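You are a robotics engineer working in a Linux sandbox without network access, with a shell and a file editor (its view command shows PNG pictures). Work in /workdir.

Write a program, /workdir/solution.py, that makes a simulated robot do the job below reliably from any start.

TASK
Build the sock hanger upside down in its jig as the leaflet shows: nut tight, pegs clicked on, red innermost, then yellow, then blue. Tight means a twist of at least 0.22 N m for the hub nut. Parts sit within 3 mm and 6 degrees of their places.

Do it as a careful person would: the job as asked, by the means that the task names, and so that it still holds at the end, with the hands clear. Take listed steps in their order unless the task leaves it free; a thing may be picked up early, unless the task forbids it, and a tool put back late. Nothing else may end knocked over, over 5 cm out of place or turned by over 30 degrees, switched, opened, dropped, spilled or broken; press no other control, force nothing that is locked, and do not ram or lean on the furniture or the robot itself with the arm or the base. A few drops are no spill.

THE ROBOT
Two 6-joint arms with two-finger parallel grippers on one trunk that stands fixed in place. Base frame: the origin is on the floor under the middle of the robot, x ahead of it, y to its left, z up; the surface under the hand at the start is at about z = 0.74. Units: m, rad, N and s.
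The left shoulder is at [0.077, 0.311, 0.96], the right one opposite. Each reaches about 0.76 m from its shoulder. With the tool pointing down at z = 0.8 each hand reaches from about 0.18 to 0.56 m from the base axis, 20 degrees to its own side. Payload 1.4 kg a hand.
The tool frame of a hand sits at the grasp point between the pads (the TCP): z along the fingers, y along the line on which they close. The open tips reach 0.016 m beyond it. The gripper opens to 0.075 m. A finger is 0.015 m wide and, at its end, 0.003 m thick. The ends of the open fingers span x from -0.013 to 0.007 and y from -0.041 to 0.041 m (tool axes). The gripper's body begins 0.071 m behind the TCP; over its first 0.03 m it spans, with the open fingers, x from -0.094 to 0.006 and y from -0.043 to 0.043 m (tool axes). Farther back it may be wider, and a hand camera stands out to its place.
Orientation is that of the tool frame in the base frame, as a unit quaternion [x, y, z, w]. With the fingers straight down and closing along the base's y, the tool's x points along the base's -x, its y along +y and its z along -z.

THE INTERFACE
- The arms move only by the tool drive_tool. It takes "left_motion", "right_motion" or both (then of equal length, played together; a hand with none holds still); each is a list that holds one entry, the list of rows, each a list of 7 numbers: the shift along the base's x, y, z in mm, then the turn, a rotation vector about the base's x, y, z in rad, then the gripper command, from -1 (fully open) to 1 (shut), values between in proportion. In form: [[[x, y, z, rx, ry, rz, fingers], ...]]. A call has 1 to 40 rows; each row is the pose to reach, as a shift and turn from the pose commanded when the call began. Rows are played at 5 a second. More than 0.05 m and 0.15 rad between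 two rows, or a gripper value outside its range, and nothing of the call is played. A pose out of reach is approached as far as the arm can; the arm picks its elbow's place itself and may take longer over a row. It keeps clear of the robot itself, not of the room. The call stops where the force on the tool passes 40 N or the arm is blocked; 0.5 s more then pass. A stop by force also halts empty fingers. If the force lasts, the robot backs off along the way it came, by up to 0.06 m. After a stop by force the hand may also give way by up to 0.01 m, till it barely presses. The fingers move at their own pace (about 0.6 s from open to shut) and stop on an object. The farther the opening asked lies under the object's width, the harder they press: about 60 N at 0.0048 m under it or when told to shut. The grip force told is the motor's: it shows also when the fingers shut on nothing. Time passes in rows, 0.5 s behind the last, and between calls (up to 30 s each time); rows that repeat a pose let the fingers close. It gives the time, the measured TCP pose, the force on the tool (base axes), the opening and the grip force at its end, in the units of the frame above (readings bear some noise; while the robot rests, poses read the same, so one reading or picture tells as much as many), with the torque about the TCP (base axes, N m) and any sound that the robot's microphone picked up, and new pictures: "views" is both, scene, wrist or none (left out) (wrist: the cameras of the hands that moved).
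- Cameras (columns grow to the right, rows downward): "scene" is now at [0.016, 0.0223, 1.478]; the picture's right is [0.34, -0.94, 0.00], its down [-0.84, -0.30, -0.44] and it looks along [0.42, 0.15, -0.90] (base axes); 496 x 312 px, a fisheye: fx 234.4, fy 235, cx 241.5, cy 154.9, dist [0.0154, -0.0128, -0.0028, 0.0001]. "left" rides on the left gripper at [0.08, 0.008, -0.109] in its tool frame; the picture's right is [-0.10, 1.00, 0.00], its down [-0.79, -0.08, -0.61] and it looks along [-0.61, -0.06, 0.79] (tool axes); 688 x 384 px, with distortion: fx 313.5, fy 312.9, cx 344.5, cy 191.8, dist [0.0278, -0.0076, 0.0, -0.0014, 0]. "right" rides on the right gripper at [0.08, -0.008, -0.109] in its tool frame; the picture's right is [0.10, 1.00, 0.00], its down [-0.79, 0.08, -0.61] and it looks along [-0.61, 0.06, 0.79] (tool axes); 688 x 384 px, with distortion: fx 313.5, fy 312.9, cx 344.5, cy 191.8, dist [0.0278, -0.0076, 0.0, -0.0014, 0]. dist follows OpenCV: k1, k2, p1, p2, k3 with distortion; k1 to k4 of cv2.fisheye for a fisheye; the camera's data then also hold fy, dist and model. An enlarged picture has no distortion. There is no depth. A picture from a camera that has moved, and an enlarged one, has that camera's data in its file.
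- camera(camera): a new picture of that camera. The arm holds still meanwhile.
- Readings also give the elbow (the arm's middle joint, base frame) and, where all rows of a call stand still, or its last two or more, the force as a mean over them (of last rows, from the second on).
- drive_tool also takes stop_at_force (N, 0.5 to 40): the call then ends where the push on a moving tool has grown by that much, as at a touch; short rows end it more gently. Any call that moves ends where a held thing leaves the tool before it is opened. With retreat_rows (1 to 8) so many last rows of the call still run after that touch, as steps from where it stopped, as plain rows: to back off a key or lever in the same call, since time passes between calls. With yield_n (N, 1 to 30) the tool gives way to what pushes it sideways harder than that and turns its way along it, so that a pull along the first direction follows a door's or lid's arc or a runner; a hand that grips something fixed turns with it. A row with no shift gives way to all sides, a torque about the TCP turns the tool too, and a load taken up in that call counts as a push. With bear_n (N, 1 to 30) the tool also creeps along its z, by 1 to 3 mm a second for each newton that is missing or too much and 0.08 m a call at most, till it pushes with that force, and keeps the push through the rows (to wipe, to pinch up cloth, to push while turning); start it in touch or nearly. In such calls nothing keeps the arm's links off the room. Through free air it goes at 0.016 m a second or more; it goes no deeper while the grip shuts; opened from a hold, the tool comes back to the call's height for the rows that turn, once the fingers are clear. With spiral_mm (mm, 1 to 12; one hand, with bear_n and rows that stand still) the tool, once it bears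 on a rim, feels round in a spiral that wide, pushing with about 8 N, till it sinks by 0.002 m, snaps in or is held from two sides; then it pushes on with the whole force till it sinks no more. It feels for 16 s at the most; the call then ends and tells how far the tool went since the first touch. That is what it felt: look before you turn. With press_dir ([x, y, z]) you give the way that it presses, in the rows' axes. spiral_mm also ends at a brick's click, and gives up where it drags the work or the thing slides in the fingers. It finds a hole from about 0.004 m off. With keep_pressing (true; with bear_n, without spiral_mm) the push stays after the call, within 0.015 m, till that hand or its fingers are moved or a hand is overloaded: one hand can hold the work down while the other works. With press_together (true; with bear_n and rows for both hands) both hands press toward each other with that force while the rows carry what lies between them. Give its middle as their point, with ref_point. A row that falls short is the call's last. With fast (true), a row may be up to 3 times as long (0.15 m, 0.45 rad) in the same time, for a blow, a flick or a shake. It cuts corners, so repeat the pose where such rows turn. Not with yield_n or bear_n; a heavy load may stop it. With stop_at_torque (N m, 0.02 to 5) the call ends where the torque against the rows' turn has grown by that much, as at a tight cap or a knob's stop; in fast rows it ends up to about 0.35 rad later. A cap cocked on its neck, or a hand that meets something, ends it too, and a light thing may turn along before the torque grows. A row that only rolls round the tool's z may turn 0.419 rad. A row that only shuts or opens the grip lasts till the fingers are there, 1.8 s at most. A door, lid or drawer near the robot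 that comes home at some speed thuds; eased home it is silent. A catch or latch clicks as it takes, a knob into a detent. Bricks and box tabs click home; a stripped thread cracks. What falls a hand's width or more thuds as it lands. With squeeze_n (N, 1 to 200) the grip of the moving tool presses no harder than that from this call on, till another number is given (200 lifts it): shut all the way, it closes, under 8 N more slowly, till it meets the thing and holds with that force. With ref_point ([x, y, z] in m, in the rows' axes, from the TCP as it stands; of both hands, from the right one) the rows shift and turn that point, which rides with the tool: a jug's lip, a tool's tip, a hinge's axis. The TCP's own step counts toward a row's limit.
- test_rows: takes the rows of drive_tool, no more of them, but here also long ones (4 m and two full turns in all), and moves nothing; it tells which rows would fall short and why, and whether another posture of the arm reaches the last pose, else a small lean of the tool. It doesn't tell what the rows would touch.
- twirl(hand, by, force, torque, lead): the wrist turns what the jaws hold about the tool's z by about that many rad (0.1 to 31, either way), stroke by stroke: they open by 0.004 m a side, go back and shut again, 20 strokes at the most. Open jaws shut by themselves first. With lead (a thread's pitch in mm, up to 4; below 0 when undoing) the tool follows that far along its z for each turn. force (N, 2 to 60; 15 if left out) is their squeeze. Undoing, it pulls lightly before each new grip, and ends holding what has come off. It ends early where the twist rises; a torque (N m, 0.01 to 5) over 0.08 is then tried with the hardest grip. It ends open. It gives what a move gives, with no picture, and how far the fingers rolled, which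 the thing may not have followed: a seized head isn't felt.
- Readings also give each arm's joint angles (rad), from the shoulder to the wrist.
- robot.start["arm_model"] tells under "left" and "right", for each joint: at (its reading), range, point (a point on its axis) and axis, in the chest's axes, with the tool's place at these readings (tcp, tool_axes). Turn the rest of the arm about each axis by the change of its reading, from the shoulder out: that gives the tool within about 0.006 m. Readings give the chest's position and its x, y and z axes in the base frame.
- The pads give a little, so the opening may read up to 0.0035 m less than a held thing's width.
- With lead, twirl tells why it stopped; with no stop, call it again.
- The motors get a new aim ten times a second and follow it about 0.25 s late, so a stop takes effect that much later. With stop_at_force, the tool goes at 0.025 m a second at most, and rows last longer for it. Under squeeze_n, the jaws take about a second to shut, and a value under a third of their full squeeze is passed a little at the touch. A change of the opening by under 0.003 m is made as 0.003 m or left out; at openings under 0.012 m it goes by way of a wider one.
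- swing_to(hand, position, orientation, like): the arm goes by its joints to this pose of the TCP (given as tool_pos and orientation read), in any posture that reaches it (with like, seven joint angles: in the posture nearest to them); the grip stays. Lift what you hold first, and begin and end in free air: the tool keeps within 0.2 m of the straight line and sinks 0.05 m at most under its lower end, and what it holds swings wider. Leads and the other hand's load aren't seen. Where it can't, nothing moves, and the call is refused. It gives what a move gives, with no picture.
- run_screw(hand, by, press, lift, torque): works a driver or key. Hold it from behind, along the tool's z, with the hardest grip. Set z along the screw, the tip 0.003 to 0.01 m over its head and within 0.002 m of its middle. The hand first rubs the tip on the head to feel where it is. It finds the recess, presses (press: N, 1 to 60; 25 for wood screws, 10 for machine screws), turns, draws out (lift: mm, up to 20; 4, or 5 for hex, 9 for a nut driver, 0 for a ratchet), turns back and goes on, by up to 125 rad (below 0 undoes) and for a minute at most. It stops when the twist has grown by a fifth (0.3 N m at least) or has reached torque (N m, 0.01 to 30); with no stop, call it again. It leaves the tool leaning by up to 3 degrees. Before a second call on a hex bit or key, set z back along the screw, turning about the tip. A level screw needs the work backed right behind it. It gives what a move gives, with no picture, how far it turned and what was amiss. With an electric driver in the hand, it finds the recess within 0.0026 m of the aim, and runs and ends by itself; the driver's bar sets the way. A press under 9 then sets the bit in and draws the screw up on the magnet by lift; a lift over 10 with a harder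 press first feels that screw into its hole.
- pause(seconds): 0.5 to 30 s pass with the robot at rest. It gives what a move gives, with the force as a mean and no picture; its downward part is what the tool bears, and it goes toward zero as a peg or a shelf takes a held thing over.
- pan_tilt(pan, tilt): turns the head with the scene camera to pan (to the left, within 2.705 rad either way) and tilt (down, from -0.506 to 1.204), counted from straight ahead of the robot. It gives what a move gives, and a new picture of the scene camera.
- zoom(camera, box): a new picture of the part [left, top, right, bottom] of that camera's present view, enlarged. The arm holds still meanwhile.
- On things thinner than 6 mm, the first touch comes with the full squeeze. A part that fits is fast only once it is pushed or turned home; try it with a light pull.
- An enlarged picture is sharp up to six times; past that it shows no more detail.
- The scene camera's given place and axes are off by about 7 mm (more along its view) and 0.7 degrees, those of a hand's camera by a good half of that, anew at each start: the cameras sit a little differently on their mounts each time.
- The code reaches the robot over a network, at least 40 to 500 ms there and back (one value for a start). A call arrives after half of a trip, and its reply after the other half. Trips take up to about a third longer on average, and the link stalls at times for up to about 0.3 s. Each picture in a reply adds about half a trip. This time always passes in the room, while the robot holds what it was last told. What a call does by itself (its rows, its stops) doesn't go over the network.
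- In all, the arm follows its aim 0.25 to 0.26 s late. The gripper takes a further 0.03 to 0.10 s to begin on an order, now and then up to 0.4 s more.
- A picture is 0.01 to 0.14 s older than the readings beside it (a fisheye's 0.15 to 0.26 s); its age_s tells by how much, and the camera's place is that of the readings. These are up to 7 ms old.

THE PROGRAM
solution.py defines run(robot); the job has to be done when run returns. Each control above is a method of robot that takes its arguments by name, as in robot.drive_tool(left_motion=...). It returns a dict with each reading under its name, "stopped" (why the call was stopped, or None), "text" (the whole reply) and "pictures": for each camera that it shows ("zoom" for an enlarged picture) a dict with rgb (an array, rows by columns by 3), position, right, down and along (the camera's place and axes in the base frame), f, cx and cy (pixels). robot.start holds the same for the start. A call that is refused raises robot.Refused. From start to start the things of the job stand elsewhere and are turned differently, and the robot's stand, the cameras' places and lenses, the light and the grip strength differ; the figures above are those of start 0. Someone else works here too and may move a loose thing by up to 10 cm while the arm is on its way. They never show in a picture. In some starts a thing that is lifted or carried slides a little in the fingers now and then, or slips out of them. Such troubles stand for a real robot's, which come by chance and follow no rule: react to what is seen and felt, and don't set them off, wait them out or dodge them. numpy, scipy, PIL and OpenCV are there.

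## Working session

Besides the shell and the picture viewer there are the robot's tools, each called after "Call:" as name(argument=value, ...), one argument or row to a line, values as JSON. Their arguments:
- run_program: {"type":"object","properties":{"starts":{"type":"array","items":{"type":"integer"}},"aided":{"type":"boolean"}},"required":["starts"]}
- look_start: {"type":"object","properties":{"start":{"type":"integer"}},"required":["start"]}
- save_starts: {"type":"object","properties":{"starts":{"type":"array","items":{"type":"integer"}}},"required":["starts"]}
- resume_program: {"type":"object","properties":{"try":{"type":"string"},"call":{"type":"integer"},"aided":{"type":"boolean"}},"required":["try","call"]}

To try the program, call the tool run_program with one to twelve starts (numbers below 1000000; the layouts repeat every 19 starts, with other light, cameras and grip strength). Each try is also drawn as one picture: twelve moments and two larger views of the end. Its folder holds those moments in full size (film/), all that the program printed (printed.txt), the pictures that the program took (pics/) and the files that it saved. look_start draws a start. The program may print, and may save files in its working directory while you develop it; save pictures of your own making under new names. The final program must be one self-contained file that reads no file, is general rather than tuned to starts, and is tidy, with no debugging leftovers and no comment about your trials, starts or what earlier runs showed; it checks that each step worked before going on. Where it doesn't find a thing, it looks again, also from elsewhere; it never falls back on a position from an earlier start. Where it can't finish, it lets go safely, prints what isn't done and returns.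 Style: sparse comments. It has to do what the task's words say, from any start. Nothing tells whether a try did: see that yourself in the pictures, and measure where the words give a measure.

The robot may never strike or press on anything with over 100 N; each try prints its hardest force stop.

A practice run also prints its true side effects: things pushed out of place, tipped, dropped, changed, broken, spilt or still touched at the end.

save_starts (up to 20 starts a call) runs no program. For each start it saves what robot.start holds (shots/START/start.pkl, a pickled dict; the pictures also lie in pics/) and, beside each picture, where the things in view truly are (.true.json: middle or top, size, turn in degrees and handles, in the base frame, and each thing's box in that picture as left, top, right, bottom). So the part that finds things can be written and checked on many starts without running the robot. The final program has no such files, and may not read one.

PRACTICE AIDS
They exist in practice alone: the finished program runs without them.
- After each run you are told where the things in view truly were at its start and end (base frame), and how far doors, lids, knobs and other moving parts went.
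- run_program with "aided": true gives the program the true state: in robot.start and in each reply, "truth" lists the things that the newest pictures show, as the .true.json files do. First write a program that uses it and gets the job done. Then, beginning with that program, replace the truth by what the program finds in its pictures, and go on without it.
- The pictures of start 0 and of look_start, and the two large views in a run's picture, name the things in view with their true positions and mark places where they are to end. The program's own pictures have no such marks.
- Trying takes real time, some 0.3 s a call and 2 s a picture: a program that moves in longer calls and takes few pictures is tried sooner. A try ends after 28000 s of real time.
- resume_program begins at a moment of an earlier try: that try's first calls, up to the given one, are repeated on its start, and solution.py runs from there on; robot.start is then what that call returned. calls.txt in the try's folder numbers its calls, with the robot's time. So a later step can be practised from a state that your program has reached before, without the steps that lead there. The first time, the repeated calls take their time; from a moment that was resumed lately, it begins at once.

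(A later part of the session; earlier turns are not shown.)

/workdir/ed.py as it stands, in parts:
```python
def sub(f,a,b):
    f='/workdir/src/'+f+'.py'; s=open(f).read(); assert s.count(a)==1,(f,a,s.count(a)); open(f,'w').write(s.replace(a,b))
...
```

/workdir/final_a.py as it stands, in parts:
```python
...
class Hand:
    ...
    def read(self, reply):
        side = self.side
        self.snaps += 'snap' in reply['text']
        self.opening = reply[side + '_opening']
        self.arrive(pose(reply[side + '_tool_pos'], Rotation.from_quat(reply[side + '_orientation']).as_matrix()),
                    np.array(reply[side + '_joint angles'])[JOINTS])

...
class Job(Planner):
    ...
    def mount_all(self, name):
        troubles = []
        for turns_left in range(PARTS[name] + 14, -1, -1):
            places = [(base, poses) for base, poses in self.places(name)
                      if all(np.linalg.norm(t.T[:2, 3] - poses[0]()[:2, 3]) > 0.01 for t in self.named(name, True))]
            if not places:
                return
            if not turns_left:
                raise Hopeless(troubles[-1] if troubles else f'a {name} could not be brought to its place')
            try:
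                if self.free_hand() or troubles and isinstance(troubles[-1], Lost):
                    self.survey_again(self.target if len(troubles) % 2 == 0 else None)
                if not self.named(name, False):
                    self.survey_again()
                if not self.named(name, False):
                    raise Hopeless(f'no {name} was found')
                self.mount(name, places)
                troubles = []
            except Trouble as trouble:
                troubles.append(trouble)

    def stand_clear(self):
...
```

Call:
run_program(
  starts=[133,134,135,136,137,138,139,140,141,142,143,144],
)

```text
start 133: the program ran to its end; ended at 1443 s after 647 calls; force stops 0; side effects: none; picture: runs/046_start133/film.png
truly, at the start (base frame, m): hanger hook middle [0.334, 0.129, 0.751], turned -25.0 degrees; hanger hub middle [0.534, -0.196, 0.747], turned -2.0 degrees; hanger arm middle [0.597, 0.262, 0.75], turned -72.0 degrees; hanger arm middle [0.449, -0.465, 0.75], turned 19.0 degrees; hanger arm middle [0.423, 0.373, 0.75], turned -12.0 degrees; hanger arm middle [0.475, -0.607, 0.75], turned 34.0 degrees; hub nut middle [0.318, -0.06, 0.75], turned 170.0 degrees; hanger peg middle [0.463, 0.227, 0.791], turned 4.0 degrees; hanger peg middle [0.56, -0.331, 0.791], turned -5.0 degrees; hanger peg middle [0.519, -0.284, 0.791], turned -5.0 degrees; hanger peg middle [0.469, 0.139, 0.791], turned 4.0 degrees; hanger peg middle [0.512, -0.371, 0.791], turned -5.0 degrees; hanger peg middle [0.421, 0.18, 0.791], turned 4.0 degrees; hanger peg middle [0.557, -0.375, 0.791], turned -5.0 degrees; hanger peg middle [0.424, 0.136, 0.791], turned 4.0 degrees; hanger peg middle [0.564, -0.287, 0.791], turned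 -5.0 degrees
truly, at the end (base frame, m): hanger hub middle [0.483, -0.083, 0.83], turned -45.0 degrees; hanger arm middle [0.549, -0.143, 0.837], turned -41.0 degrees; hanger arm middle [0.416, -0.022, 0.837], turned 138.0 degrees; hanger arm middle [0.423, -0.149, 0.837], turned -131.0 degrees; hanger arm middle [0.544, -0.017, 0.837], turned 48.0 degrees; hub nut middle [0.483, -0.083, 0.849], turned -56.0 degrees; hanger peg middle [0.431, -0.035, 0.876], turned -42.0 degrees; hanger peg middle [0.398, -0.005, 0.876], turned 138.0 degrees; hanger peg middle [0.602, -0.189, 0.876], turned -43.0 degrees; hanger peg middle [0.531, -0.032, 0.876], turned 48.0 degrees; hanger peg middle [0.406, -0.168, 0.876], turned 49.0 degrees; hanger peg middle [0.364, 0.025, 0.876], turned -42.0 degrees; hanger peg middle [0.534, -0.13, 0.876], turned 138.0 degrees; hanger peg middle [0.567, -0.159, 0.876], turned -41.0 degrees; hanger peg middle [0.376, -0.202, 0.876], turned 49.0 degrees; hanger peg middle [0.436, -0.134, 0.876], turned -132.0 degrees
The sock hanger is built.

start 134: the program ran to its end; ended at 1501 s after 642 calls; force stops 0; side effects: none; picture: runs/046_start134/film.png
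truly, at the start (base frame, m): hanger hook middle [0.377, 0.252, 0.751], turned -27.0 degrees; hanger hub middle [0.39, -0.325, 0.747], turned -136.0 degrees; hanger arm middle [0.614, 0.409, 0.75], turned -27.0 degrees; hanger arm middle [0.473, -0.437, 0.75], turned -153.0 degrees; hanger arm middle [0.403, 0.532, 0.75], turned -68.0 degrees; hanger arm middle [0.309, -0.433, 0.75], turned 105.0 degrees; hub nut middle [0.3, -0.125, 0.75], turned -139.0 degrees; hanger peg middle [0.541, 0.271, 0.791], turned 33.0 degrees; hanger peg middle [0.524, -0.201, 0.791], turned -13.0 degrees; hanger peg middle [0.49, -0.148, 0.791], turned -13.0 degrees; hanger peg middle [0.589, 0.197, 0.791], turned 33.0 degrees; hanger peg middle [0.471, -0.234, 0.791], turned -13.0 degrees; hanger peg middle [0.528, 0.209, 0.791], turned 33.0 degrees; hanger peg middle [0.515, -0.244, 0.791], turned -13.0 degrees; hanger peg middle [0.552, 0.172, 0.791], turned 33.0 degrees; hanger peg middle [0.534, -0.158, 0.791], turned -13.0 degrees
truly, at the end (base frame, m): hanger hub middle [0.47, -0.006, 0.83], turned -136.0 degrees; hanger arm middle [0.533, 0.059, 0.837], turned 46.0 degrees; hanger arm middle [0.409, -0.072, 0.837], turned -132.0 degrees; hanger arm middle [0.404, 0.056, 0.837], turned 138.0 degrees; hanger arm middle [0.535, -0.067, 0.837], turned -43.0 degrees; hub nut middle [0.47, -0.006, 0.849], turned 7.0 degrees; hanger peg middle [0.519, 0.044, 0.876], turned 47.0 degrees; hanger peg middle [0.392, -0.091, 0.876], turned 48.0 degrees; hanger peg middle [0.586, -0.114, 0.876], turned -43.0 degrees; hanger peg middle [0.422, -0.057, 0.876], turned 48.0 degrees; hanger peg middle [0.553, -0.084, 0.876], turned -43.0 degrees; hanger peg middle [0.581, 0.11, 0.876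], turned 47.0 degrees; hanger peg middle [0.52, -0.053, 0.876], turned -43.0 degrees; hanger peg middle [0.385, 0.073, 0.876], turned -42.0 degrees; hanger peg middle [0.362, -0.124, 0.876], turned -132.0 degrees; hanger peg middle [0.418, 0.043, 0.876], turned -43.0 degrees
The sock hanger is built.

start 135: the program ran to its end; ended at 1546 s after 624 calls; force stops 1, the hardest at 40 N; side effects: none; picture: runs/046_start135/film.png
truly, at the start (base frame, m): hanger hook middle [0.21, 0.095, 0.751], turned -6.0 degrees; hanger hub middle [0.269, -0.081, 0.747], turned -6.0 degrees; hanger arm middle [0.452, 0.271, 0.75], turned -1.0 degrees; hanger arm middle [0.214, -0.301, 0.75], turned -80.0 degrees; hanger arm middle [0.307, 0.376, 0.75], turned -164.0 degrees; hanger arm middle [0.416, -0.609, 0.75], turned 97.0 degrees; hub nut middle [0.364, -0.234, 0.75], turned 120.0 degrees; hanger peg middle [0.442, 0.122, 0.791], turned -32.0 degrees; hanger peg middle [0.502, -0.303, 0.791], turned 3.0 degrees; hanger peg middle [0.455, -0.261, 0.791], turned 3.0 degrees; hanger peg middle [0.396, 0.047, 0.791], turned -32.0 degrees; hanger peg middle [0.46, -0.349, 0.791], turned 3.0 degrees; hanger peg middle [0.381, 0.109, 0.791], turned -32.0 degrees; hanger peg middle [0.505, -0.347, 0.791], turned 3.0 degrees; hanger peg middle [0.358, 0.071, 0.791], turned -32.0 degrees; hanger peg middle [0.5, -0.259, 0.791], turned 3.0 degrees
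truly, at the end (base frame, m): hanger hub middle [0.374, -0.065, 0.83], turned 44.0 degrees; hanger arm middle [0.438, -0.003, 0.837], turned 44.0 degrees; hanger arm middle [0.437, -0.13, 0.837], turned -45.0 degrees; hanger arm middle [0.312, -0.001, 0.837], turned 134.0 degrees; hanger arm middle [0.31, -0.129, 0.837], turned -135.0 degrees; hub nut middle [0.374, -0.065, 0.849], turned -171.0 degrees; hanger peg middle [0.424, -0.017, 0.876], turned -135.0 degrees; hanger peg middle [0.455, -0.148, 0.876], turned 134.0 degrees; hanger peg middle [0.261, -0.178, 0.876], turned -135.0 degrees; hanger peg middle [0.326, -0.015, 0.876], turned -46.0 degrees; hanger peg middle [0.292, -0.147, 0.876], turned 45.0 degrees; hanger peg middle [0.263, 0.049, 0.876], turned 134.0 degrees; hanger peg middle [0.424, -0.115, 0.876], turned 134.0 degrees; hanger peg middle [0.456, 0.015, 0.876], turned 44.0 degrees; hanger peg middle [0.487, -0.18, 0.876], turned -46.0 degrees; hanger peg middle [0.324, -0.115, 0.876], turned -135.0 degrees
The sock hanger is built.

start 136: the program ran to its end; ended at 1451 s after 641 calls; force stops 0; side effects: none; picture: runs/046_start136/film.png
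truly, at the start (base frame, m): hanger hook middle [0.348, 0.203, 0.751], turned -9.0 degrees; hanger hub middle [0.336, -0.239, 0.747], turned 38.0 degrees; hanger arm middle [0.49, 0.363, 0.75], turned -22.0 degrees; hanger arm middle [0.385, -0.346, 0.75], turned -7.0 degrees; hanger arm middle [0.558, 0.481, 0.75], turned 158.0 degrees; hanger arm middle [0.508, -0.436, 0.75], turned -11.0 degrees; hub nut middle [0.452, -0.116, 0.75], turned -149.0 degrees; hanger peg middle [0.525, 0.262, 0.791], turned 2.0 degrees; hanger peg middle [0.507, -0.253, 0.791], turned -6.0 degrees; hanger peg middle [0.467, -0.204, 0.791], turned -6.0 degrees; hanger peg middle [0.529, 0.174, 0.791], turned 2.0 degrees; hanger peg middle [0.457, -0.292, 0.791], turned -6.0 degrees; hanger peg middle [0.482, 0.216, 0.791], turned 2.0 degrees; hanger peg middle [0.502, -0.297, 0.791], turned -6.0 degrees; hanger peg middle [0.484, 0.172, 0.791], turned 2.0 degrees; hanger peg middle [0.512, -0.209, 0.791], turned -6.0 degrees
truly, at the end (base frame, m): hanger hub middle [0.46, 0.018, 0.83], turned -51.0 degrees; hanger arm middle [0.393, -0.042, 0.837], turned -137.0 degrees; hanger arm middle [0.528, 0.077, 0.837], turned 42.0 degrees; hanger arm middle [0.4, 0.085, 0.837], turned 132.0 degrees; hanger arm middle [0.519, -0.049, 0.837], turned -48.0 degrees; hub nut middle [0.46, 0.018, 0.849], turned -131.0 degrees; hanger peg middle [0.408, -0.028, 0.876], turned 43.0 degrees; hanger peg middle [0.536, -0.067, 0.876], turned -48.0 degrees; hanger peg middle [0.566, -0.101, 0.876], turned -49.0 degrees; hanger peg middle [0.513, 0.064, 0.876], turned 42.0 degrees; hanger peg middle [0.375, -0.059, 0.876], turned 43.0 degrees; hanger peg middle [0.353, 0.137, 0.876], turned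 132.0 degrees; hanger peg middle [0.414, 0.071, 0.876], turned -48.0 degrees; hanger peg middle [0.547, 0.094, 0.876], turned 42.0 degrees; hanger peg middle [0.341, -0.089, 0.876], turned 43.0 degrees; hanger peg middle [0.506, -0.034, 0.876], turned -48.0 degrees
The sock hanger is built.

start 137: the program ran to its end; ended at 1371 s after 632 calls; force stops 0; side effects: none; picture: runs/046_start137/film.png
truly, at the start (base frame, m): hanger hook middle [0.315, 0.198, 0.751], turned -23.0 degrees; hanger hub middle [0.503, -0.111, 0.747], turned -146.0 degrees; hanger arm middle [0.335, 0.408, 0.75], turned 8.0 degrees; hanger arm middle [0.556, -0.416, 0.75], turned 2.0 degrees; hanger arm middle [0.384, 0.511, 0.75], turned 139.0 degrees; hanger arm middle [0.43, -0.361, 0.75], turned -13.0 degrees; hub nut middle [0.596, -0.494, 0.75], turned 14.0 degrees; hanger peg middle [0.516, 0.329, 0.791], turned -26.0 degrees; hanger peg middle [0.612, -0.244, 0.791], turned -7.0 degrees; hanger peg middle [0.572, -0.195, 0.791], turned -7.0 degrees; hanger peg middle [0.477, 0.25, 0.791], turned -26.0 degrees; hanger peg middle [0.562, -0.282, 0.791], turned -7.0 degrees; hanger peg middle [0.456, 0.309, 0.791], turned -26.0 degrees; hanger peg middle [0.607, -0.288, 0.791], turned -7.0 degrees; hanger peg middle [0.436, 0.27, 0.791], turned -26.0 degrees; hanger peg middle [0.617, -0.2, 0.791], turned -7.0 degrees
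truly, at the end (base frame, m): hanger hub middle [0.477, 0.009, 0.83], turned 138.0 degrees; hanger arm middle [0.418, -0.059, 0.837], turned -131.0 degrees; hanger arm middle [0.545, -0.05, 0.837], turned -40.0 degrees; hanger arm middle [0.41, 0.068, 0.837], turned 139.0 degrees; hanger arm middle [0.536, 0.077, 0.837], turned 50.0 degrees; hub nut middle [0.477, 0.009, 0.849], turned 111.0 degrees; hanger peg middle [0.523, 0.062, 0.876], turned -130.0 degrees; hanger peg middle [0.402, -0.078, 0.876], turned 49.0 degrees; hanger peg middle [0.599, -0.095, 0.877], turned -40.0 degrees; hanger peg middle [0.425, 0.055, 0.876], turned 140.0 degrees; hanger peg middle [0.564, -0.066, 0.876], turned -40.0 degrees; hanger peg middle [0.581, 0.13, 0.876], turned -130.0 degrees; hanger peg middle [0.431, -0.044, 0.876], turned 50.0 degrees; hanger peg middle [0.552, 0.096, 0.876], turned -130.0 degrees; hanger peg middle [0.372, -0.111, 0.876], turned 48.0 degrees; hanger peg middle [0.53, -0.037, 0.876], turned -41.0 degrees
The sock hanger is built.

start 138: the program ran to its end; ended at 1525 s after 633 calls; force stops 0; side effects: none; picture: runs/046_start138/film.png
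truly, at the start (base frame, m): hanger hook middle [0.251, 0.053, 0.751], turned -23.0 degrees; hanger hub middle [0.242, -0.15, 0.747], turned 69.0 degrees; hanger arm middle [0.38, 0.242, 0.75], turned -10.0 degrees; hanger arm middle [0.321, -0.391, 0.75], turned 102.0 degrees; hanger arm middle [0.411, 0.325, 0.75], turned 29.0 degrees; hanger arm middle [0.536, -0.56, 0.75], turned 13.0 degrees; hub nut middle [0.348, -0.564, 0.75], turned -25.0 degrees; hanger peg middle [0.412, 0.162, 0.791], turned 8.0 degrees; hanger peg middle [0.486, -0.409, 0.791], turned 3.0 degrees; hanger peg middle [0.439, -0.367, 0.791], turned 3.0 degrees; hanger peg middle [0.424, 0.075, 0.791], turned 8.0 degrees; hanger peg middle [0.444, -0.455, 0.791], turned 3.0 degrees; hanger peg middle [0.374, 0.112, 0.791], turned 8.0 degrees; hanger peg middle [0.489, -0.452, 0.791], turned 3.0 degrees; hanger peg middle [0.38, 0.069, 0.791], turned 8.0 degrees; hanger peg middle [0.483, -0.365, 0.791], turned 3.0 degrees
truly, at the end (base frame, m): hanger hub middle [0.402, -0.126, 0.83], turned 133.0 degrees; hanger arm middle [0.339, -0.063, 0.837], turned 136.0 degrees; hanger arm middle [0.339, -0.19, 0.837], turned -133.0 degrees; hanger arm middle [0.466, -0.188, 0.837], turned -44.0 degrees; hanger arm middle [0.466, -0.063, 0.837], turned 45.0 degrees; hub nut middle [0.403, -0.126, 0.849], turned 123.0 degrees; hanger peg middle [0.452, -0.077, 0.876], turned 45.0 degrees; hanger peg middle [0.321, -0.045, 0.876], turned 136.0 degrees; hanger peg middle [0.517, -0.237, 0.876], turned 136.0 degrees; hanger peg middle [0.452, -0.174, 0.876], turned -44.0 degrees; hanger peg middle [0.322, -0.208, 0.876], turned 47.0 degrees; hanger peg middle [0.516, -0.013, 0.876], turned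 45.0 degrees; hanger peg middle [0.353, -0.076, 0.876], turned 136.0 degrees; hanger peg middle [0.484, -0.205, 0.876], turned -44.0 degrees; hanger peg middle [0.291, -0.241, 0.876], turned 47.0 degrees; hanger peg middle [0.353, -0.176, 0.876], turned 46.0 degrees
The sock hanger is built.

start 139: the program ran to its end; ended at 1420 s after 664 calls; force stops 0; side effects: none; picture: runs/046_start139/film.png
truly, at the start (base frame, m): hanger hook middle [0.236, 0.1, 0.751], turned -2.0 degrees; hanger hub middle [0.301, -0.483, 0.747], turned -110.0 degrees; hanger arm middle [0.302, 0.331, 0.75], turned 157.0 degrees; hanger arm middle [0.48, -0.435, 0.75], turned -33.0 degrees; hanger arm middle [0.512, 0.329, 0.75], turned -167.0 degrees; hanger arm middle [0.278, -0.286, 0.75], turned 42.0 degrees; hub nut middle [0.25, -0.018, 0.75], turned 84.0 degrees; hanger peg middle [0.46, 0.242, 0.791], turned 0.0 degrees; hanger peg middle [0.453, -0.248, 0.791], turned 29.0 degrees; hanger peg middle [0.392, -0.232, 0.791], turned 29.0 degrees; hanger peg middle [0.461, 0.154, 0.791], turned 0.0 degrees; hanger peg middle [0.436, -0.308, 0.791], turned 29.0 degrees; hanger peg middle [0.415, 0.197, 0.791], turned 0.0 degrees; hanger peg middle [0.475, -0.286, 0.791], turned 29.0 degrees; hanger peg middle [0.416, 0.153, 0.791], turned 0.0 degrees; hanger peg middle [0.432, -0.21, 0.791], turned 29.0 degrees
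truly, at the end (base frame, m): hanger hub middle [0.4, -0.035, 0.83], turned -47.0 degrees; hanger arm middle [0.337, 0.029, 0.837], turned 135.0 degrees; hanger arm middle [0.463, 0.029, 0.837], turned 46.0 degrees; hanger arm middle [0.336, -0.098, 0.837], turned -135.0 degrees; hanger arm middle [0.463, -0.098, 0.837], turned -44.0 degrees; hub nut middle [0.4, -0.034, 0.849], turned -179.0 degrees; hanger peg middle [0.351, 0.015, 0.876], turned -44.0 degrees; hanger peg middle [0.481, -0.115, 0.876], turned 135.0 degrees; hanger peg middle [0.287, -0.148, 0.876], turned -135.0 degrees; hanger peg middle [0.449, 0.015, 0.876], turned 46.0 degrees; hanger peg middle [0.318, -0.116, 0.876], turned 45.0 degrees; hanger peg middle [0.512, 0.079, 0.876], turned 46.0 degrees; hanger peg middle [0.449, -0.084, 0.876], turned 135.0 degrees; hanger peg middle [0.319, 0.047, 0.876], turned -44.0 degrees; hanger peg middle [0.514, -0.147, 0.876], turned 136.0 degrees; hanger peg middle [0.35, -0.084, 0.876], turned -135.0 degrees
The sock hanger is built.

start 140: the program ran to its end; ended at 1555 s after 606 calls; force stops 0; side effects: none; picture: runs/046_start140/film.png
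truly, at the start (base frame, m): hanger hook middle [0.274, 0.083, 0.751], turned 33.0 degrees; hanger hub middle [0.26, -0.266, 0.747], turned -18.0 degrees; hanger arm middle [0.352, 0.279, 0.75], turned 166.0 degrees; hanger arm middle [0.487, -0.6, 0.75], turned -130.0 degrees; hanger arm middle [0.329, 0.352, 0.75], turned -165.0 degrees; hanger arm middle [0.506, -0.457, 0.75], turned -28.0 degrees; hub nut middle [0.284, -0.497, 0.75], turned 13.0 degrees; hanger peg middle [0.444, 0.175, 0.791], turned 13.0 degrees; hanger peg middle [0.5, -0.325, 0.791], turned -22.0 degrees; hanger peg middle [0.475, -0.267, 0.791], turned -22.0 degrees; hanger peg middle [0.464, 0.089, 0.791], turned 13.0 degrees; hanger peg middle [0.442, -0.349, 0.791], turned -22.0 degrees; hanger peg middle [0.41, 0.122, 0.791], turned 13.0 degrees; hanger peg middle [0.483, -0.366, 0.791], turned -22.0 degrees; hanger peg middle [0.42, 0.079, 0.791], turned 13.0 degrees; hanger peg middle [0.458, -0.308, 0.791], turned -22.0 degrees
truly, at the end (base frame, m): hanger hub middle [0.404, -0.088, 0.83], turned 137.0 degrees; hanger arm middle [0.337, -0.029, 0.837], turned 139.0 degrees; hanger arm middle [0.471, -0.147, 0.837], turned -41.0 degrees; hanger arm middle [0.345, -0.155, 0.837], turned -131.0 degrees; hanger arm middle [0.464, -0.021, 0.837], turned 49.0 degrees; hub nut middle [0.403, -0.088, 0.849], turned 164.0 degrees; hanger peg middle [0.451, -0.036, 0.876], turned 50.0 degrees; hanger peg middle [0.491, -0.164, 0.876], turned -41.0 degrees; hanger peg middle [0.524, -0.194, 0.876], turned -41.0 degrees; hanger peg middle [0.358, -0.14, 0.876], turned 49.0 degrees; hanger peg middle [0.328, -0.175, 0.876], turned -131.0 degrees; hanger peg middle [0.51, 0.032, 0.876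], turned 49.0 degrees; hanger peg middle [0.352, -0.041, 0.876], turned -41.0 degrees; hanger peg middle [0.318, -0.012, 0.876], turned -40.0 degrees; hanger peg middle [0.299, -0.209, 0.876], turned -131.0 degrees; hanger peg middle [0.456, -0.134, 0.876], turned -41.0 degrees
The sock hanger is built.

start 141: the program ran to its end; ended at 1539 s after 683 calls; force stops 0; side effects: none; picture: runs/046_start141/film.png
truly, at the start (base frame, m): hanger hook middle [0.325, 0.286, 0.751], turned 6.0 degrees; hanger hub middle [0.359, -0.351, 0.747], turned 110.0 degrees; hanger arm middle [0.477, 0.187, 0.75], turned -4.0 degrees; hanger arm middle [0.602, -0.262, 0.75], turned -80.0 degrees; hanger arm middle [0.46, 0.509, 0.75], turned 126.0 degrees; hanger arm middle [0.336, -0.217, 0.75], turned 76.0 degrees; hub nut middle [0.503, -0.047, 0.75], turned 127.0 degrees; hanger peg middle [0.451, 0.357, 0.791], turned 24.0 degrees; hanger peg middle [0.532, -0.211, 0.791], turned 2.0 degrees; hanger peg middle [0.485, -0.169, 0.791], turned 2.0 degrees; hanger peg middle [0.487, 0.277, 0.791], turned 24.0 degrees; hanger peg middle [0.489, -0.257, 0.791], turned 2.0 degrees; hanger peg middle [0.428, 0.299, 0.791], turned 24.0 degrees; hanger peg middle [0.533, -0.255, 0.791], turned 2.0 degrees; hanger peg middle [0.446, 0.259, 0.791], turned 24.0 degrees; hanger peg middle [0.53, -0.167, 0.791], turned 2.0 degrees
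truly, at the end (base frame, m): hanger hub middle [0.475, 0.041, 0.83], turned 47.0 degrees; hanger arm middle [0.544, -0.016, 0.837], turned -39.0 degrees; hanger arm middle [0.533, 0.111, 0.837], turned 51.0 degrees; hanger arm middle [0.407, 0.099, 0.837], turned 141.0 degrees; hanger arm middle [0.417, -0.027, 0.837], turned -130.0 degrees; hub nut middle [0.476, 0.042, 0.849], turned 149.0 degrees; hanger peg middle [0.422, 0.086, 0.876], turned -39.0 degrees; hanger peg middle [0.564, -0.032, 0.876], turned -40.0 degrees; hanger peg middle [0.599, -0.061, 0.876], turned -41.0 degrees; hanger peg middle [0.521, 0.095, 0.876], turned 51.0 degrees; hanger peg middle [0.401, -0.046, 0.876], turned 50.0 degrees; hanger peg middle [0.577, 0.165, 0.876], turned 51.0 degrees; hanger peg middle [0.43, -0.011, 0.876], turned 50.0 degrees; hanger peg middle [0.388, 0.115, 0.876], turned -39.0 degrees; hanger peg middle [0.373, -0.081, 0.876], turned 50.0 degrees; hanger peg middle [0.529, -0.004, 0.876], turned -39.0 degrees
The sock hanger is built.

start 142: the program ran to its end; ended at 1628 s after 732 calls; force stops 0; side effects: none; picture: runs/046_start142/film.png
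truly, at the start (base frame, m): hanger hook middle [0.327, 0.173, 0.751], turned -30.0 degrees; hanger hub middle [0.305, -0.076, 0.747], turned 145.0 degrees; hanger arm middle [0.299, 0.4, 0.75], turned -85.0 degrees; hanger arm middle [0.37, -0.533, 0.75], turned 103.0 degrees; hanger arm middle [0.373, 0.484, 0.75], turned -95.0 degrees; hanger arm middle [0.332, -0.286, 0.75], turned 86.0 degrees; hub nut middle [0.656, -0.26, 0.75], turned -18.0 degrees; hanger peg middle [0.504, 0.325, 0.791], turned -13.0 degrees; hanger peg middle [0.488, -0.162, 0.791], turned 12.0 degrees; hanger peg middle [0.435, -0.128, 0.791], turned 12.0 degrees; hanger peg middle [0.484, 0.239, 0.791], turned -13.0 degrees; hanger peg middle [0.453, -0.214, 0.791], turned 12.0 degrees; hanger peg middle [0.45, 0.292, 0.791], turned -13.0 degrees; hanger peg middle [0.497, -0.205, 0.791], turned 12.0 degrees; hanger peg middle [0.44, 0.249, 0.791], turned -13.0 degrees; hanger peg middle [0.479, -0.119, 0.791], turned 12.0 degrees
truly, at the end (base frame, m): hanger hub middle [0.475, 0.007, 0.83], turned -49.0 degrees; hanger arm middle [0.54, 0.07, 0.837], turned 45.0 degrees; hanger arm middle [0.41, -0.054, 0.837], turned -136.0 degrees; hanger arm middle [0.414, 0.073, 0.837], turned 134.0 degrees; hanger arm middle [0.537, -0.057, 0.837], turned -46.0 degrees; hub nut middle [0.476, 0.007, 0.849], turned 61.0 degrees; hanger peg middle [0.424, -0.04, 0.876], turned -136.0 degrees; hanger peg middle [0.555, -0.075, 0.876], turned -46.0 degrees; hanger peg middle [0.359, -0.102, 0.876], turned -137.0 degrees; hanger peg middle [0.526, 0.056, 0.876], turned -136.0 degrees; hanger peg middle [0.392, -0.071, 0.876], turned -137.0 degrees; hanger peg middle [0.365, 0.124, 0.876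], turned 134.0 degrees; hanger peg middle [0.428, 0.059, 0.876], turned 134.0 degrees; hanger peg middle [0.396, 0.091, 0.876], turned -46.0 degrees; hanger peg middle [0.586, -0.107, 0.876], turned -46.0 degrees; hanger peg middle [0.523, -0.043, 0.876], turned -46.0 degrees
The sock hanger is built.

start 143: the program ran to its end; ended at 1323 s after 607 calls; force stops 0; side effects: none; picture: runs/046_start143/film.png
truly, at the start (base frame, m): hanger hook middle [0.313, 0.23, 0.751], turned -9.0 degrees; hanger hub middle [0.286, -0.154, 0.747], turned 71.0 degrees; hanger arm middle [0.295, 0.461, 0.75], turned -109.0 degrees; hanger arm middle [0.481, -0.406, 0.75], turned -28.0 degrees; hanger arm middle [0.472, 0.456, 0.75], turned 52.0 degrees; hanger arm middle [0.199, -0.488, 0.75], turned -86.0 degrees; hub nut middle [0.299, -0.251, 0.75], turned -23.0 degrees; hanger peg middle [0.437, 0.28, 0.791], turned 13.0 degrees; hanger peg middle [0.43, -0.255, 0.791], turned -10.0 degrees; hanger peg middle [0.393, -0.204, 0.791], turned -10.0 degrees; hanger peg middle [0.457, 0.194, 0.791], turned 13.0 degrees; hanger peg middle [0.378, -0.29, 0.791], turned -10.0 degrees; hanger peg middle [0.404, 0.226, 0.791], turned 13.0 degrees; hanger peg middle [0.423, -0.298, 0.791], turned -10.0 degrees; hanger peg middle [0.414, 0.184, 0.791], turned 13.0 degrees; hanger peg middle [0.438, -0.211, 0.791], turned -10.0 degrees
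truly, at the end (base frame, m): hanger hub middle [0.356, -0.021, 0.83], turned -144.0 degrees; hanger arm middle [0.3, 0.05, 0.837], turned 129.0 degrees; hanger arm middle [0.427, 0.034, 0.837], turned 38.0 degrees; hanger arm middle [0.286, -0.077, 0.837], turned -141.0 degrees; hanger arm middle [0.412, -0.09, 0.837], turned -51.0 degrees; hub nut middle [0.356, -0.021, 0.849], turned 31.0 degrees; hanger peg middle [0.412, 0.022, 0.876], turned 39.0 degrees; hanger peg middle [0.284, 0.069, 0.876], turned -50.0 degrees; hanger peg middle [0.456, -0.145, 0.876], turned -51.0 degrees; hanger peg middle [0.302, -0.064, 0.876], turned 39.0 degrees; hanger peg middle [0.428, -0.11, 0.876], turned -51.0 degrees; hanger peg middle [0.482, 0.078, 0.876], turned 38.0 degrees; hanger peg middle [0.399, -0.075, 0.876], turned -51.0 degrees; hanger peg middle [0.267, -0.093, 0.876], turned 40.0 degrees; hanger peg middle [0.232, -0.121, 0.876], turned 40.0 degrees; hanger peg middle [0.313, 0.034, 0.876], turned -51.0 degrees
The sock hanger is built.

start 144: the program ran to its end; ended at 1507 s after 605 calls; force stops 0; side effects: none; picture: runs/046_start144/film.png
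truly, at the start (base frame, m): hanger hook middle [0.272, 0.231, 0.751], turned -15.0 degrees; hanger hub middle [0.268, -0.206, 0.747], turned 33.0 degrees; hanger arm middle [0.381, 0.5, 0.75], turned -154.0 degrees; hanger arm middle [0.499, -0.308, 0.75], turned 71.0 degrees; hanger arm middle [0.472, 0.264, 0.75], turned 163.0 degrees; hanger arm middle [0.558, -0.466, 0.75], turned 71.0 degrees; hub nut middle [0.277, 0.006, 0.75], turned 48.0 degrees; hanger peg middle [0.466, 0.152, 0.791], turned -43.0 degrees; hanger peg middle [0.398, -0.31, 0.791], turned -20.0 degrees; hanger peg middle [0.37, -0.254, 0.791], turned -20.0 degrees; hanger peg middle [0.406, 0.088, 0.791], turned -43.0 degrees; hanger peg middle [0.341, -0.337, 0.791], turned -20.0 degrees; hanger peg middle [0.403, 0.151, 0.791], turned -43.0 degrees; hanger peg middle [0.383, -0.352, 0.791], turned -20.0 degrees; hanger peg middle [0.373, 0.118, 0.791], turned -43.0 degrees; hanger peg middle [0.413, -0.269, 0.791], turned -20.0 degrees
truly, at the end (base frame, m): hanger hub middle [0.407, -0.02, 0.83], turned -52.0 degrees; hanger arm middle [0.339, -0.078, 0.837], turned -139.0 degrees; hanger arm middle [0.476, 0.037, 0.837], turned 40.0 degrees; hanger arm middle [0.349, 0.048, 0.837], turned 131.0 degrees; hanger arm middle [0.464, -0.089, 0.837], turned -49.0 degrees; hub nut middle [0.407, -0.021, 0.849], turned 145.0 degrees; hanger peg middle [0.461, 0.024, 0.876], turned -140.0 degrees; hanger peg middle [0.319, -0.095, 0.876], turned 41.0 degrees; hanger peg middle [0.51, -0.142, 0.876], turned -49.0 degrees; hanger peg middle [0.362, 0.033, 0.876], turned 131.0 degrees; hanger peg middle [0.48, -0.108, 0.877], turned -50.0 degrees; hanger peg middle [0.303, 0.102, 0.876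], turned 131.0 degrees; hanger peg middle [0.353, -0.065, 0.876], turned 41.0 degrees; hanger peg middle [0.495, 0.053, 0.876], turned -140.0 degrees; hanger peg middle [0.285, -0.125, 0.876], turned 41.0 degrees; hanger peg middle [0.451, -0.074, 0.876], turned -50.0 degrees
The sock hanger is built.
```

```bash
cd /workdir && ls runs/046_start133 runs/046_start133/film && head -20 runs/046_start133/calls.txt | cut -c1-250 && python3 -c "
from PIL import Image
import glob
for f in sorted(glob.glob('runs/046_start133/film/*'))+['runs/046_start133/film.png']: print(f,Image.open(f).size)"; df -h . | tail -1
```

```text
runs/046_start133:
calls.txt
film
film.png
pics
printed.txt
solution.py

runs/046_start133/film:
00_0s.png
01_45s.png
02_91s.png
03_131s.png
04_204s.png
05_289s.png
06_476s.png
07_675s.png
08_910s.png
09_1066s.png
10_1246s.png
11_1443s.png
1 1.0 s drive_tool
2 1.1 s zoom
3 2.5 s drive_tool
4 2.6 s zoom
5 4.0 s drive_tool
6 10.2 s drive_tool
7 11.2 s drive_tool
8 11.2 s zoom
9 12.5 s drive_tool
10 12.6 s zoom
11 13.8 s drive_tool
12 20.8 s drive_tool
13 22.1 s pan_tilt
14 22.2 s zoom
15 22.4 s zoom
16 22.5 s zoom
17 22.6 s zoom
18 30.7 s swing_to
19 36.5 s drive_tool
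20 36.6 s camera
runs/046_start133/film/00_0s.png (640, 400)
runs/046_start133/film/01_45s.png (640, 400)
runs/046_start133/film/02_91s.png (640, 400)
runs/046_start133/film/03_131s.png (640, 400)
runs/046_start133/film/04_204s.png (640, 400)
runs/046_start133/film/05_289s.png (640, 400)
runs/046_start133/film/06_476s.png (640, 400)
runs/046_start133/film/07_675s.png (640, 400)
runs/046_start133/film/08_910s.png (640, 400)
runs/046_start133/film/09_1066s.png (640, 400)
runs/046_start133/film/10_1246s.png (640, 400)
runs/046_start133/film/11_1443s.png (640, 400)
runs/046_start133/film.png (1280, 1000)
/dev/vda        252G   10G   72G  13% /
```

View /workdir/runs/046_start135/film.png

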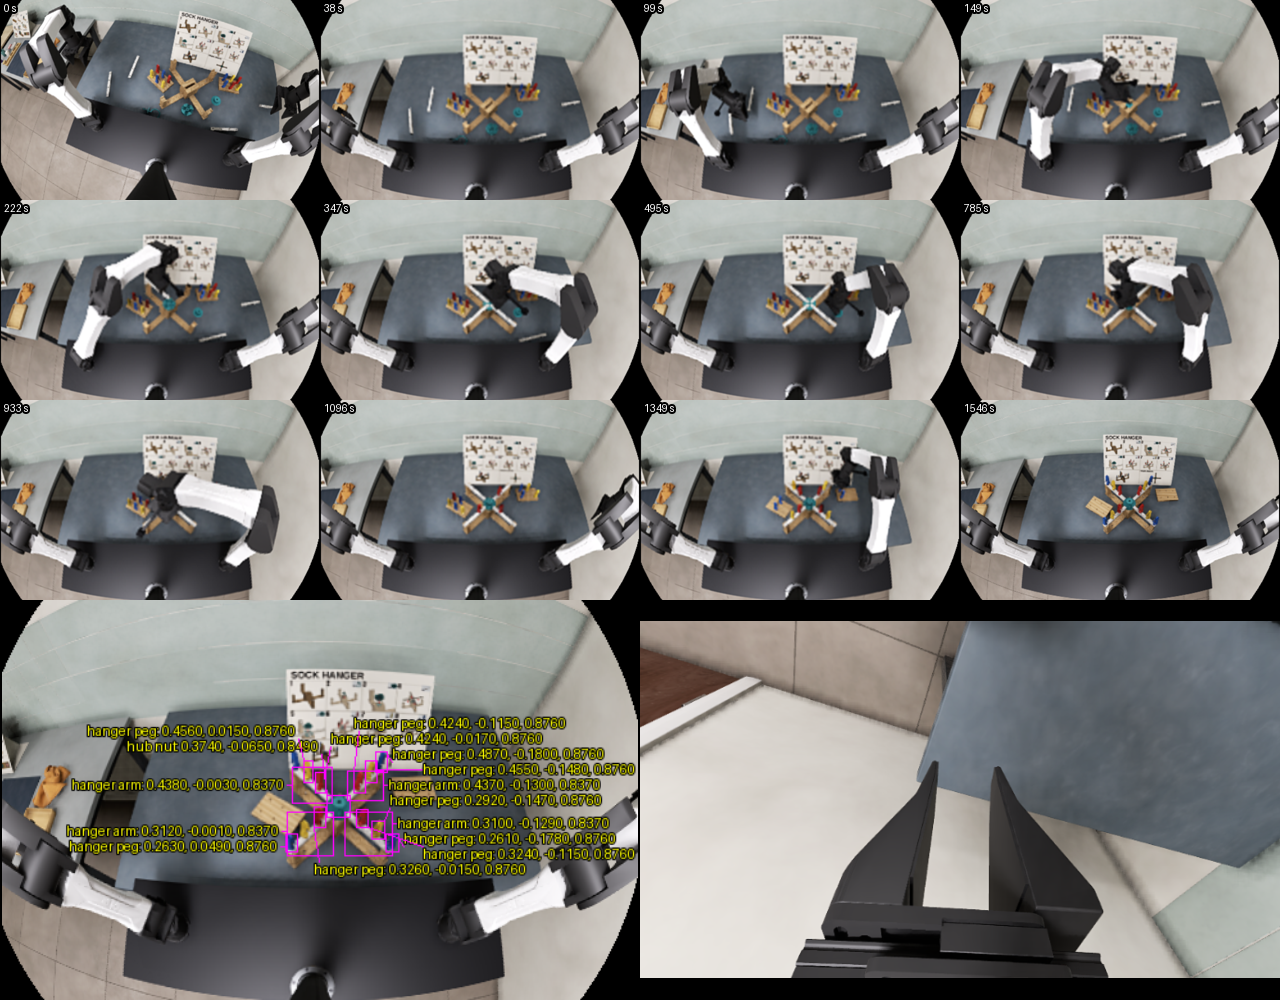

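```bash
cd /workdir && cat > ends.py <<'EOF'
import sys,glob,cv2,numpy as np
tiles=[]
for d in sorted(glob.glob(f'runs/{sys.argv[1]}_start*')):
    im=cv2.imread(sorted(glob.glob(d+'/film/*'))[-1]).astype(int)
    b,g,r=im.transpose(2,0,1)
    m=((g-r>35)&(b-r>30)&(abs(g-b)<25)).astype(np.float32); m[:120]=0; m[290:]=0; m[:,:220]=0; m[:,420:]=0
    u,v=cv2.minMaxLoc(cv2.blur(m,(15,15)))[3]
    t=cv2.resize(im[v-70:v+65,u-75:u+75].astype(np.uint8),None,fx=2.2,fy=2.2,interpolation=cv2.INTER_CUBIC)
    cv2.putText(t,d.split('start')[1],(4,18),0,.6,(0,0,255),2); tiles.append(t)
    calls=open(d+'/calls.txt').read().splitlines()
    print(d,[c.split()[0]+'@'+c.split()[1] for c in calls if 'pan_tilt' in c][1:],[c for c in calls if len(c.split())>4])
tiles+=[0*tiles[0]]*(-len(tiles)%4)
cv2.imwrite('v/a.jpg',np.vstack([np.hstack(tiles[k:k+4]) for k in range(0,len(tiles),4)]))
EOF
python3 ends.py 046
```

```text
runs/046_start133 [] []
runs/046_start134 ['210@441.6'] []
runs/046_start135 [] []
runs/046_start136 [] []
runs/046_start137 [] []
runs/046_start138 [] []
runs/046_start139 ['612@1315.1'] []
runs/046_start140 [] []
runs/046_start141 [] []
runs/046_start142 [] []
runs/046_start143 ['180@350.9'] []
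runs/046_start144 [] []
```

View /workdir/v/a.jpg

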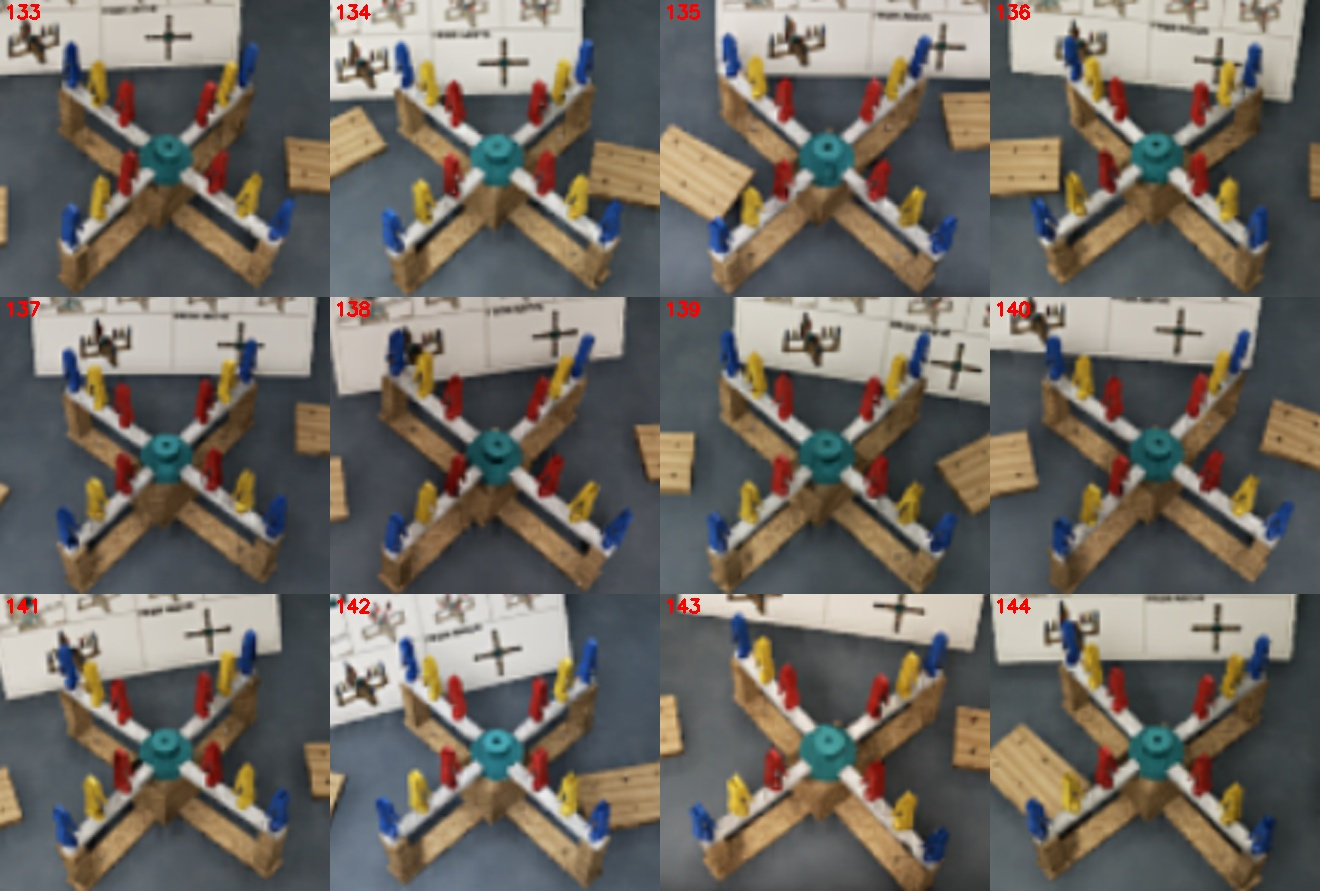

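```bash
cd /workdir && grep -n -B2 -A3 "troubles.append" src/j_job.py && cat > /tmp/e.py <<'EOF'
from ed import *
sub('j_job',"""                troubles.append(trouble)
""","""                print(f'Trying again, as {trouble}.')
                troubles.append(trouble)
""")
EOF
python3 - < /tmp/e.py; python3 build.py final && cp solution.py final_b.py && cp -r src src_ctx12d && diff final_a.py final_b.py; python3 -c "import solution"; md5sum solution.py
```

```text
560-                troubles = []
561-            except Trouble as trouble:
562:                troubles.append(trouble)
563-                log('TROUBLE', type(trouble).__name__, trouble)  # DEBUG
564-            save(self, self.robot.calls)  # DEBUG
565-
2487a2488
>                 print(f'Trying again, as {trouble}.')
8af11f96095798300d1745b0e01a9c1c  solution.py
```

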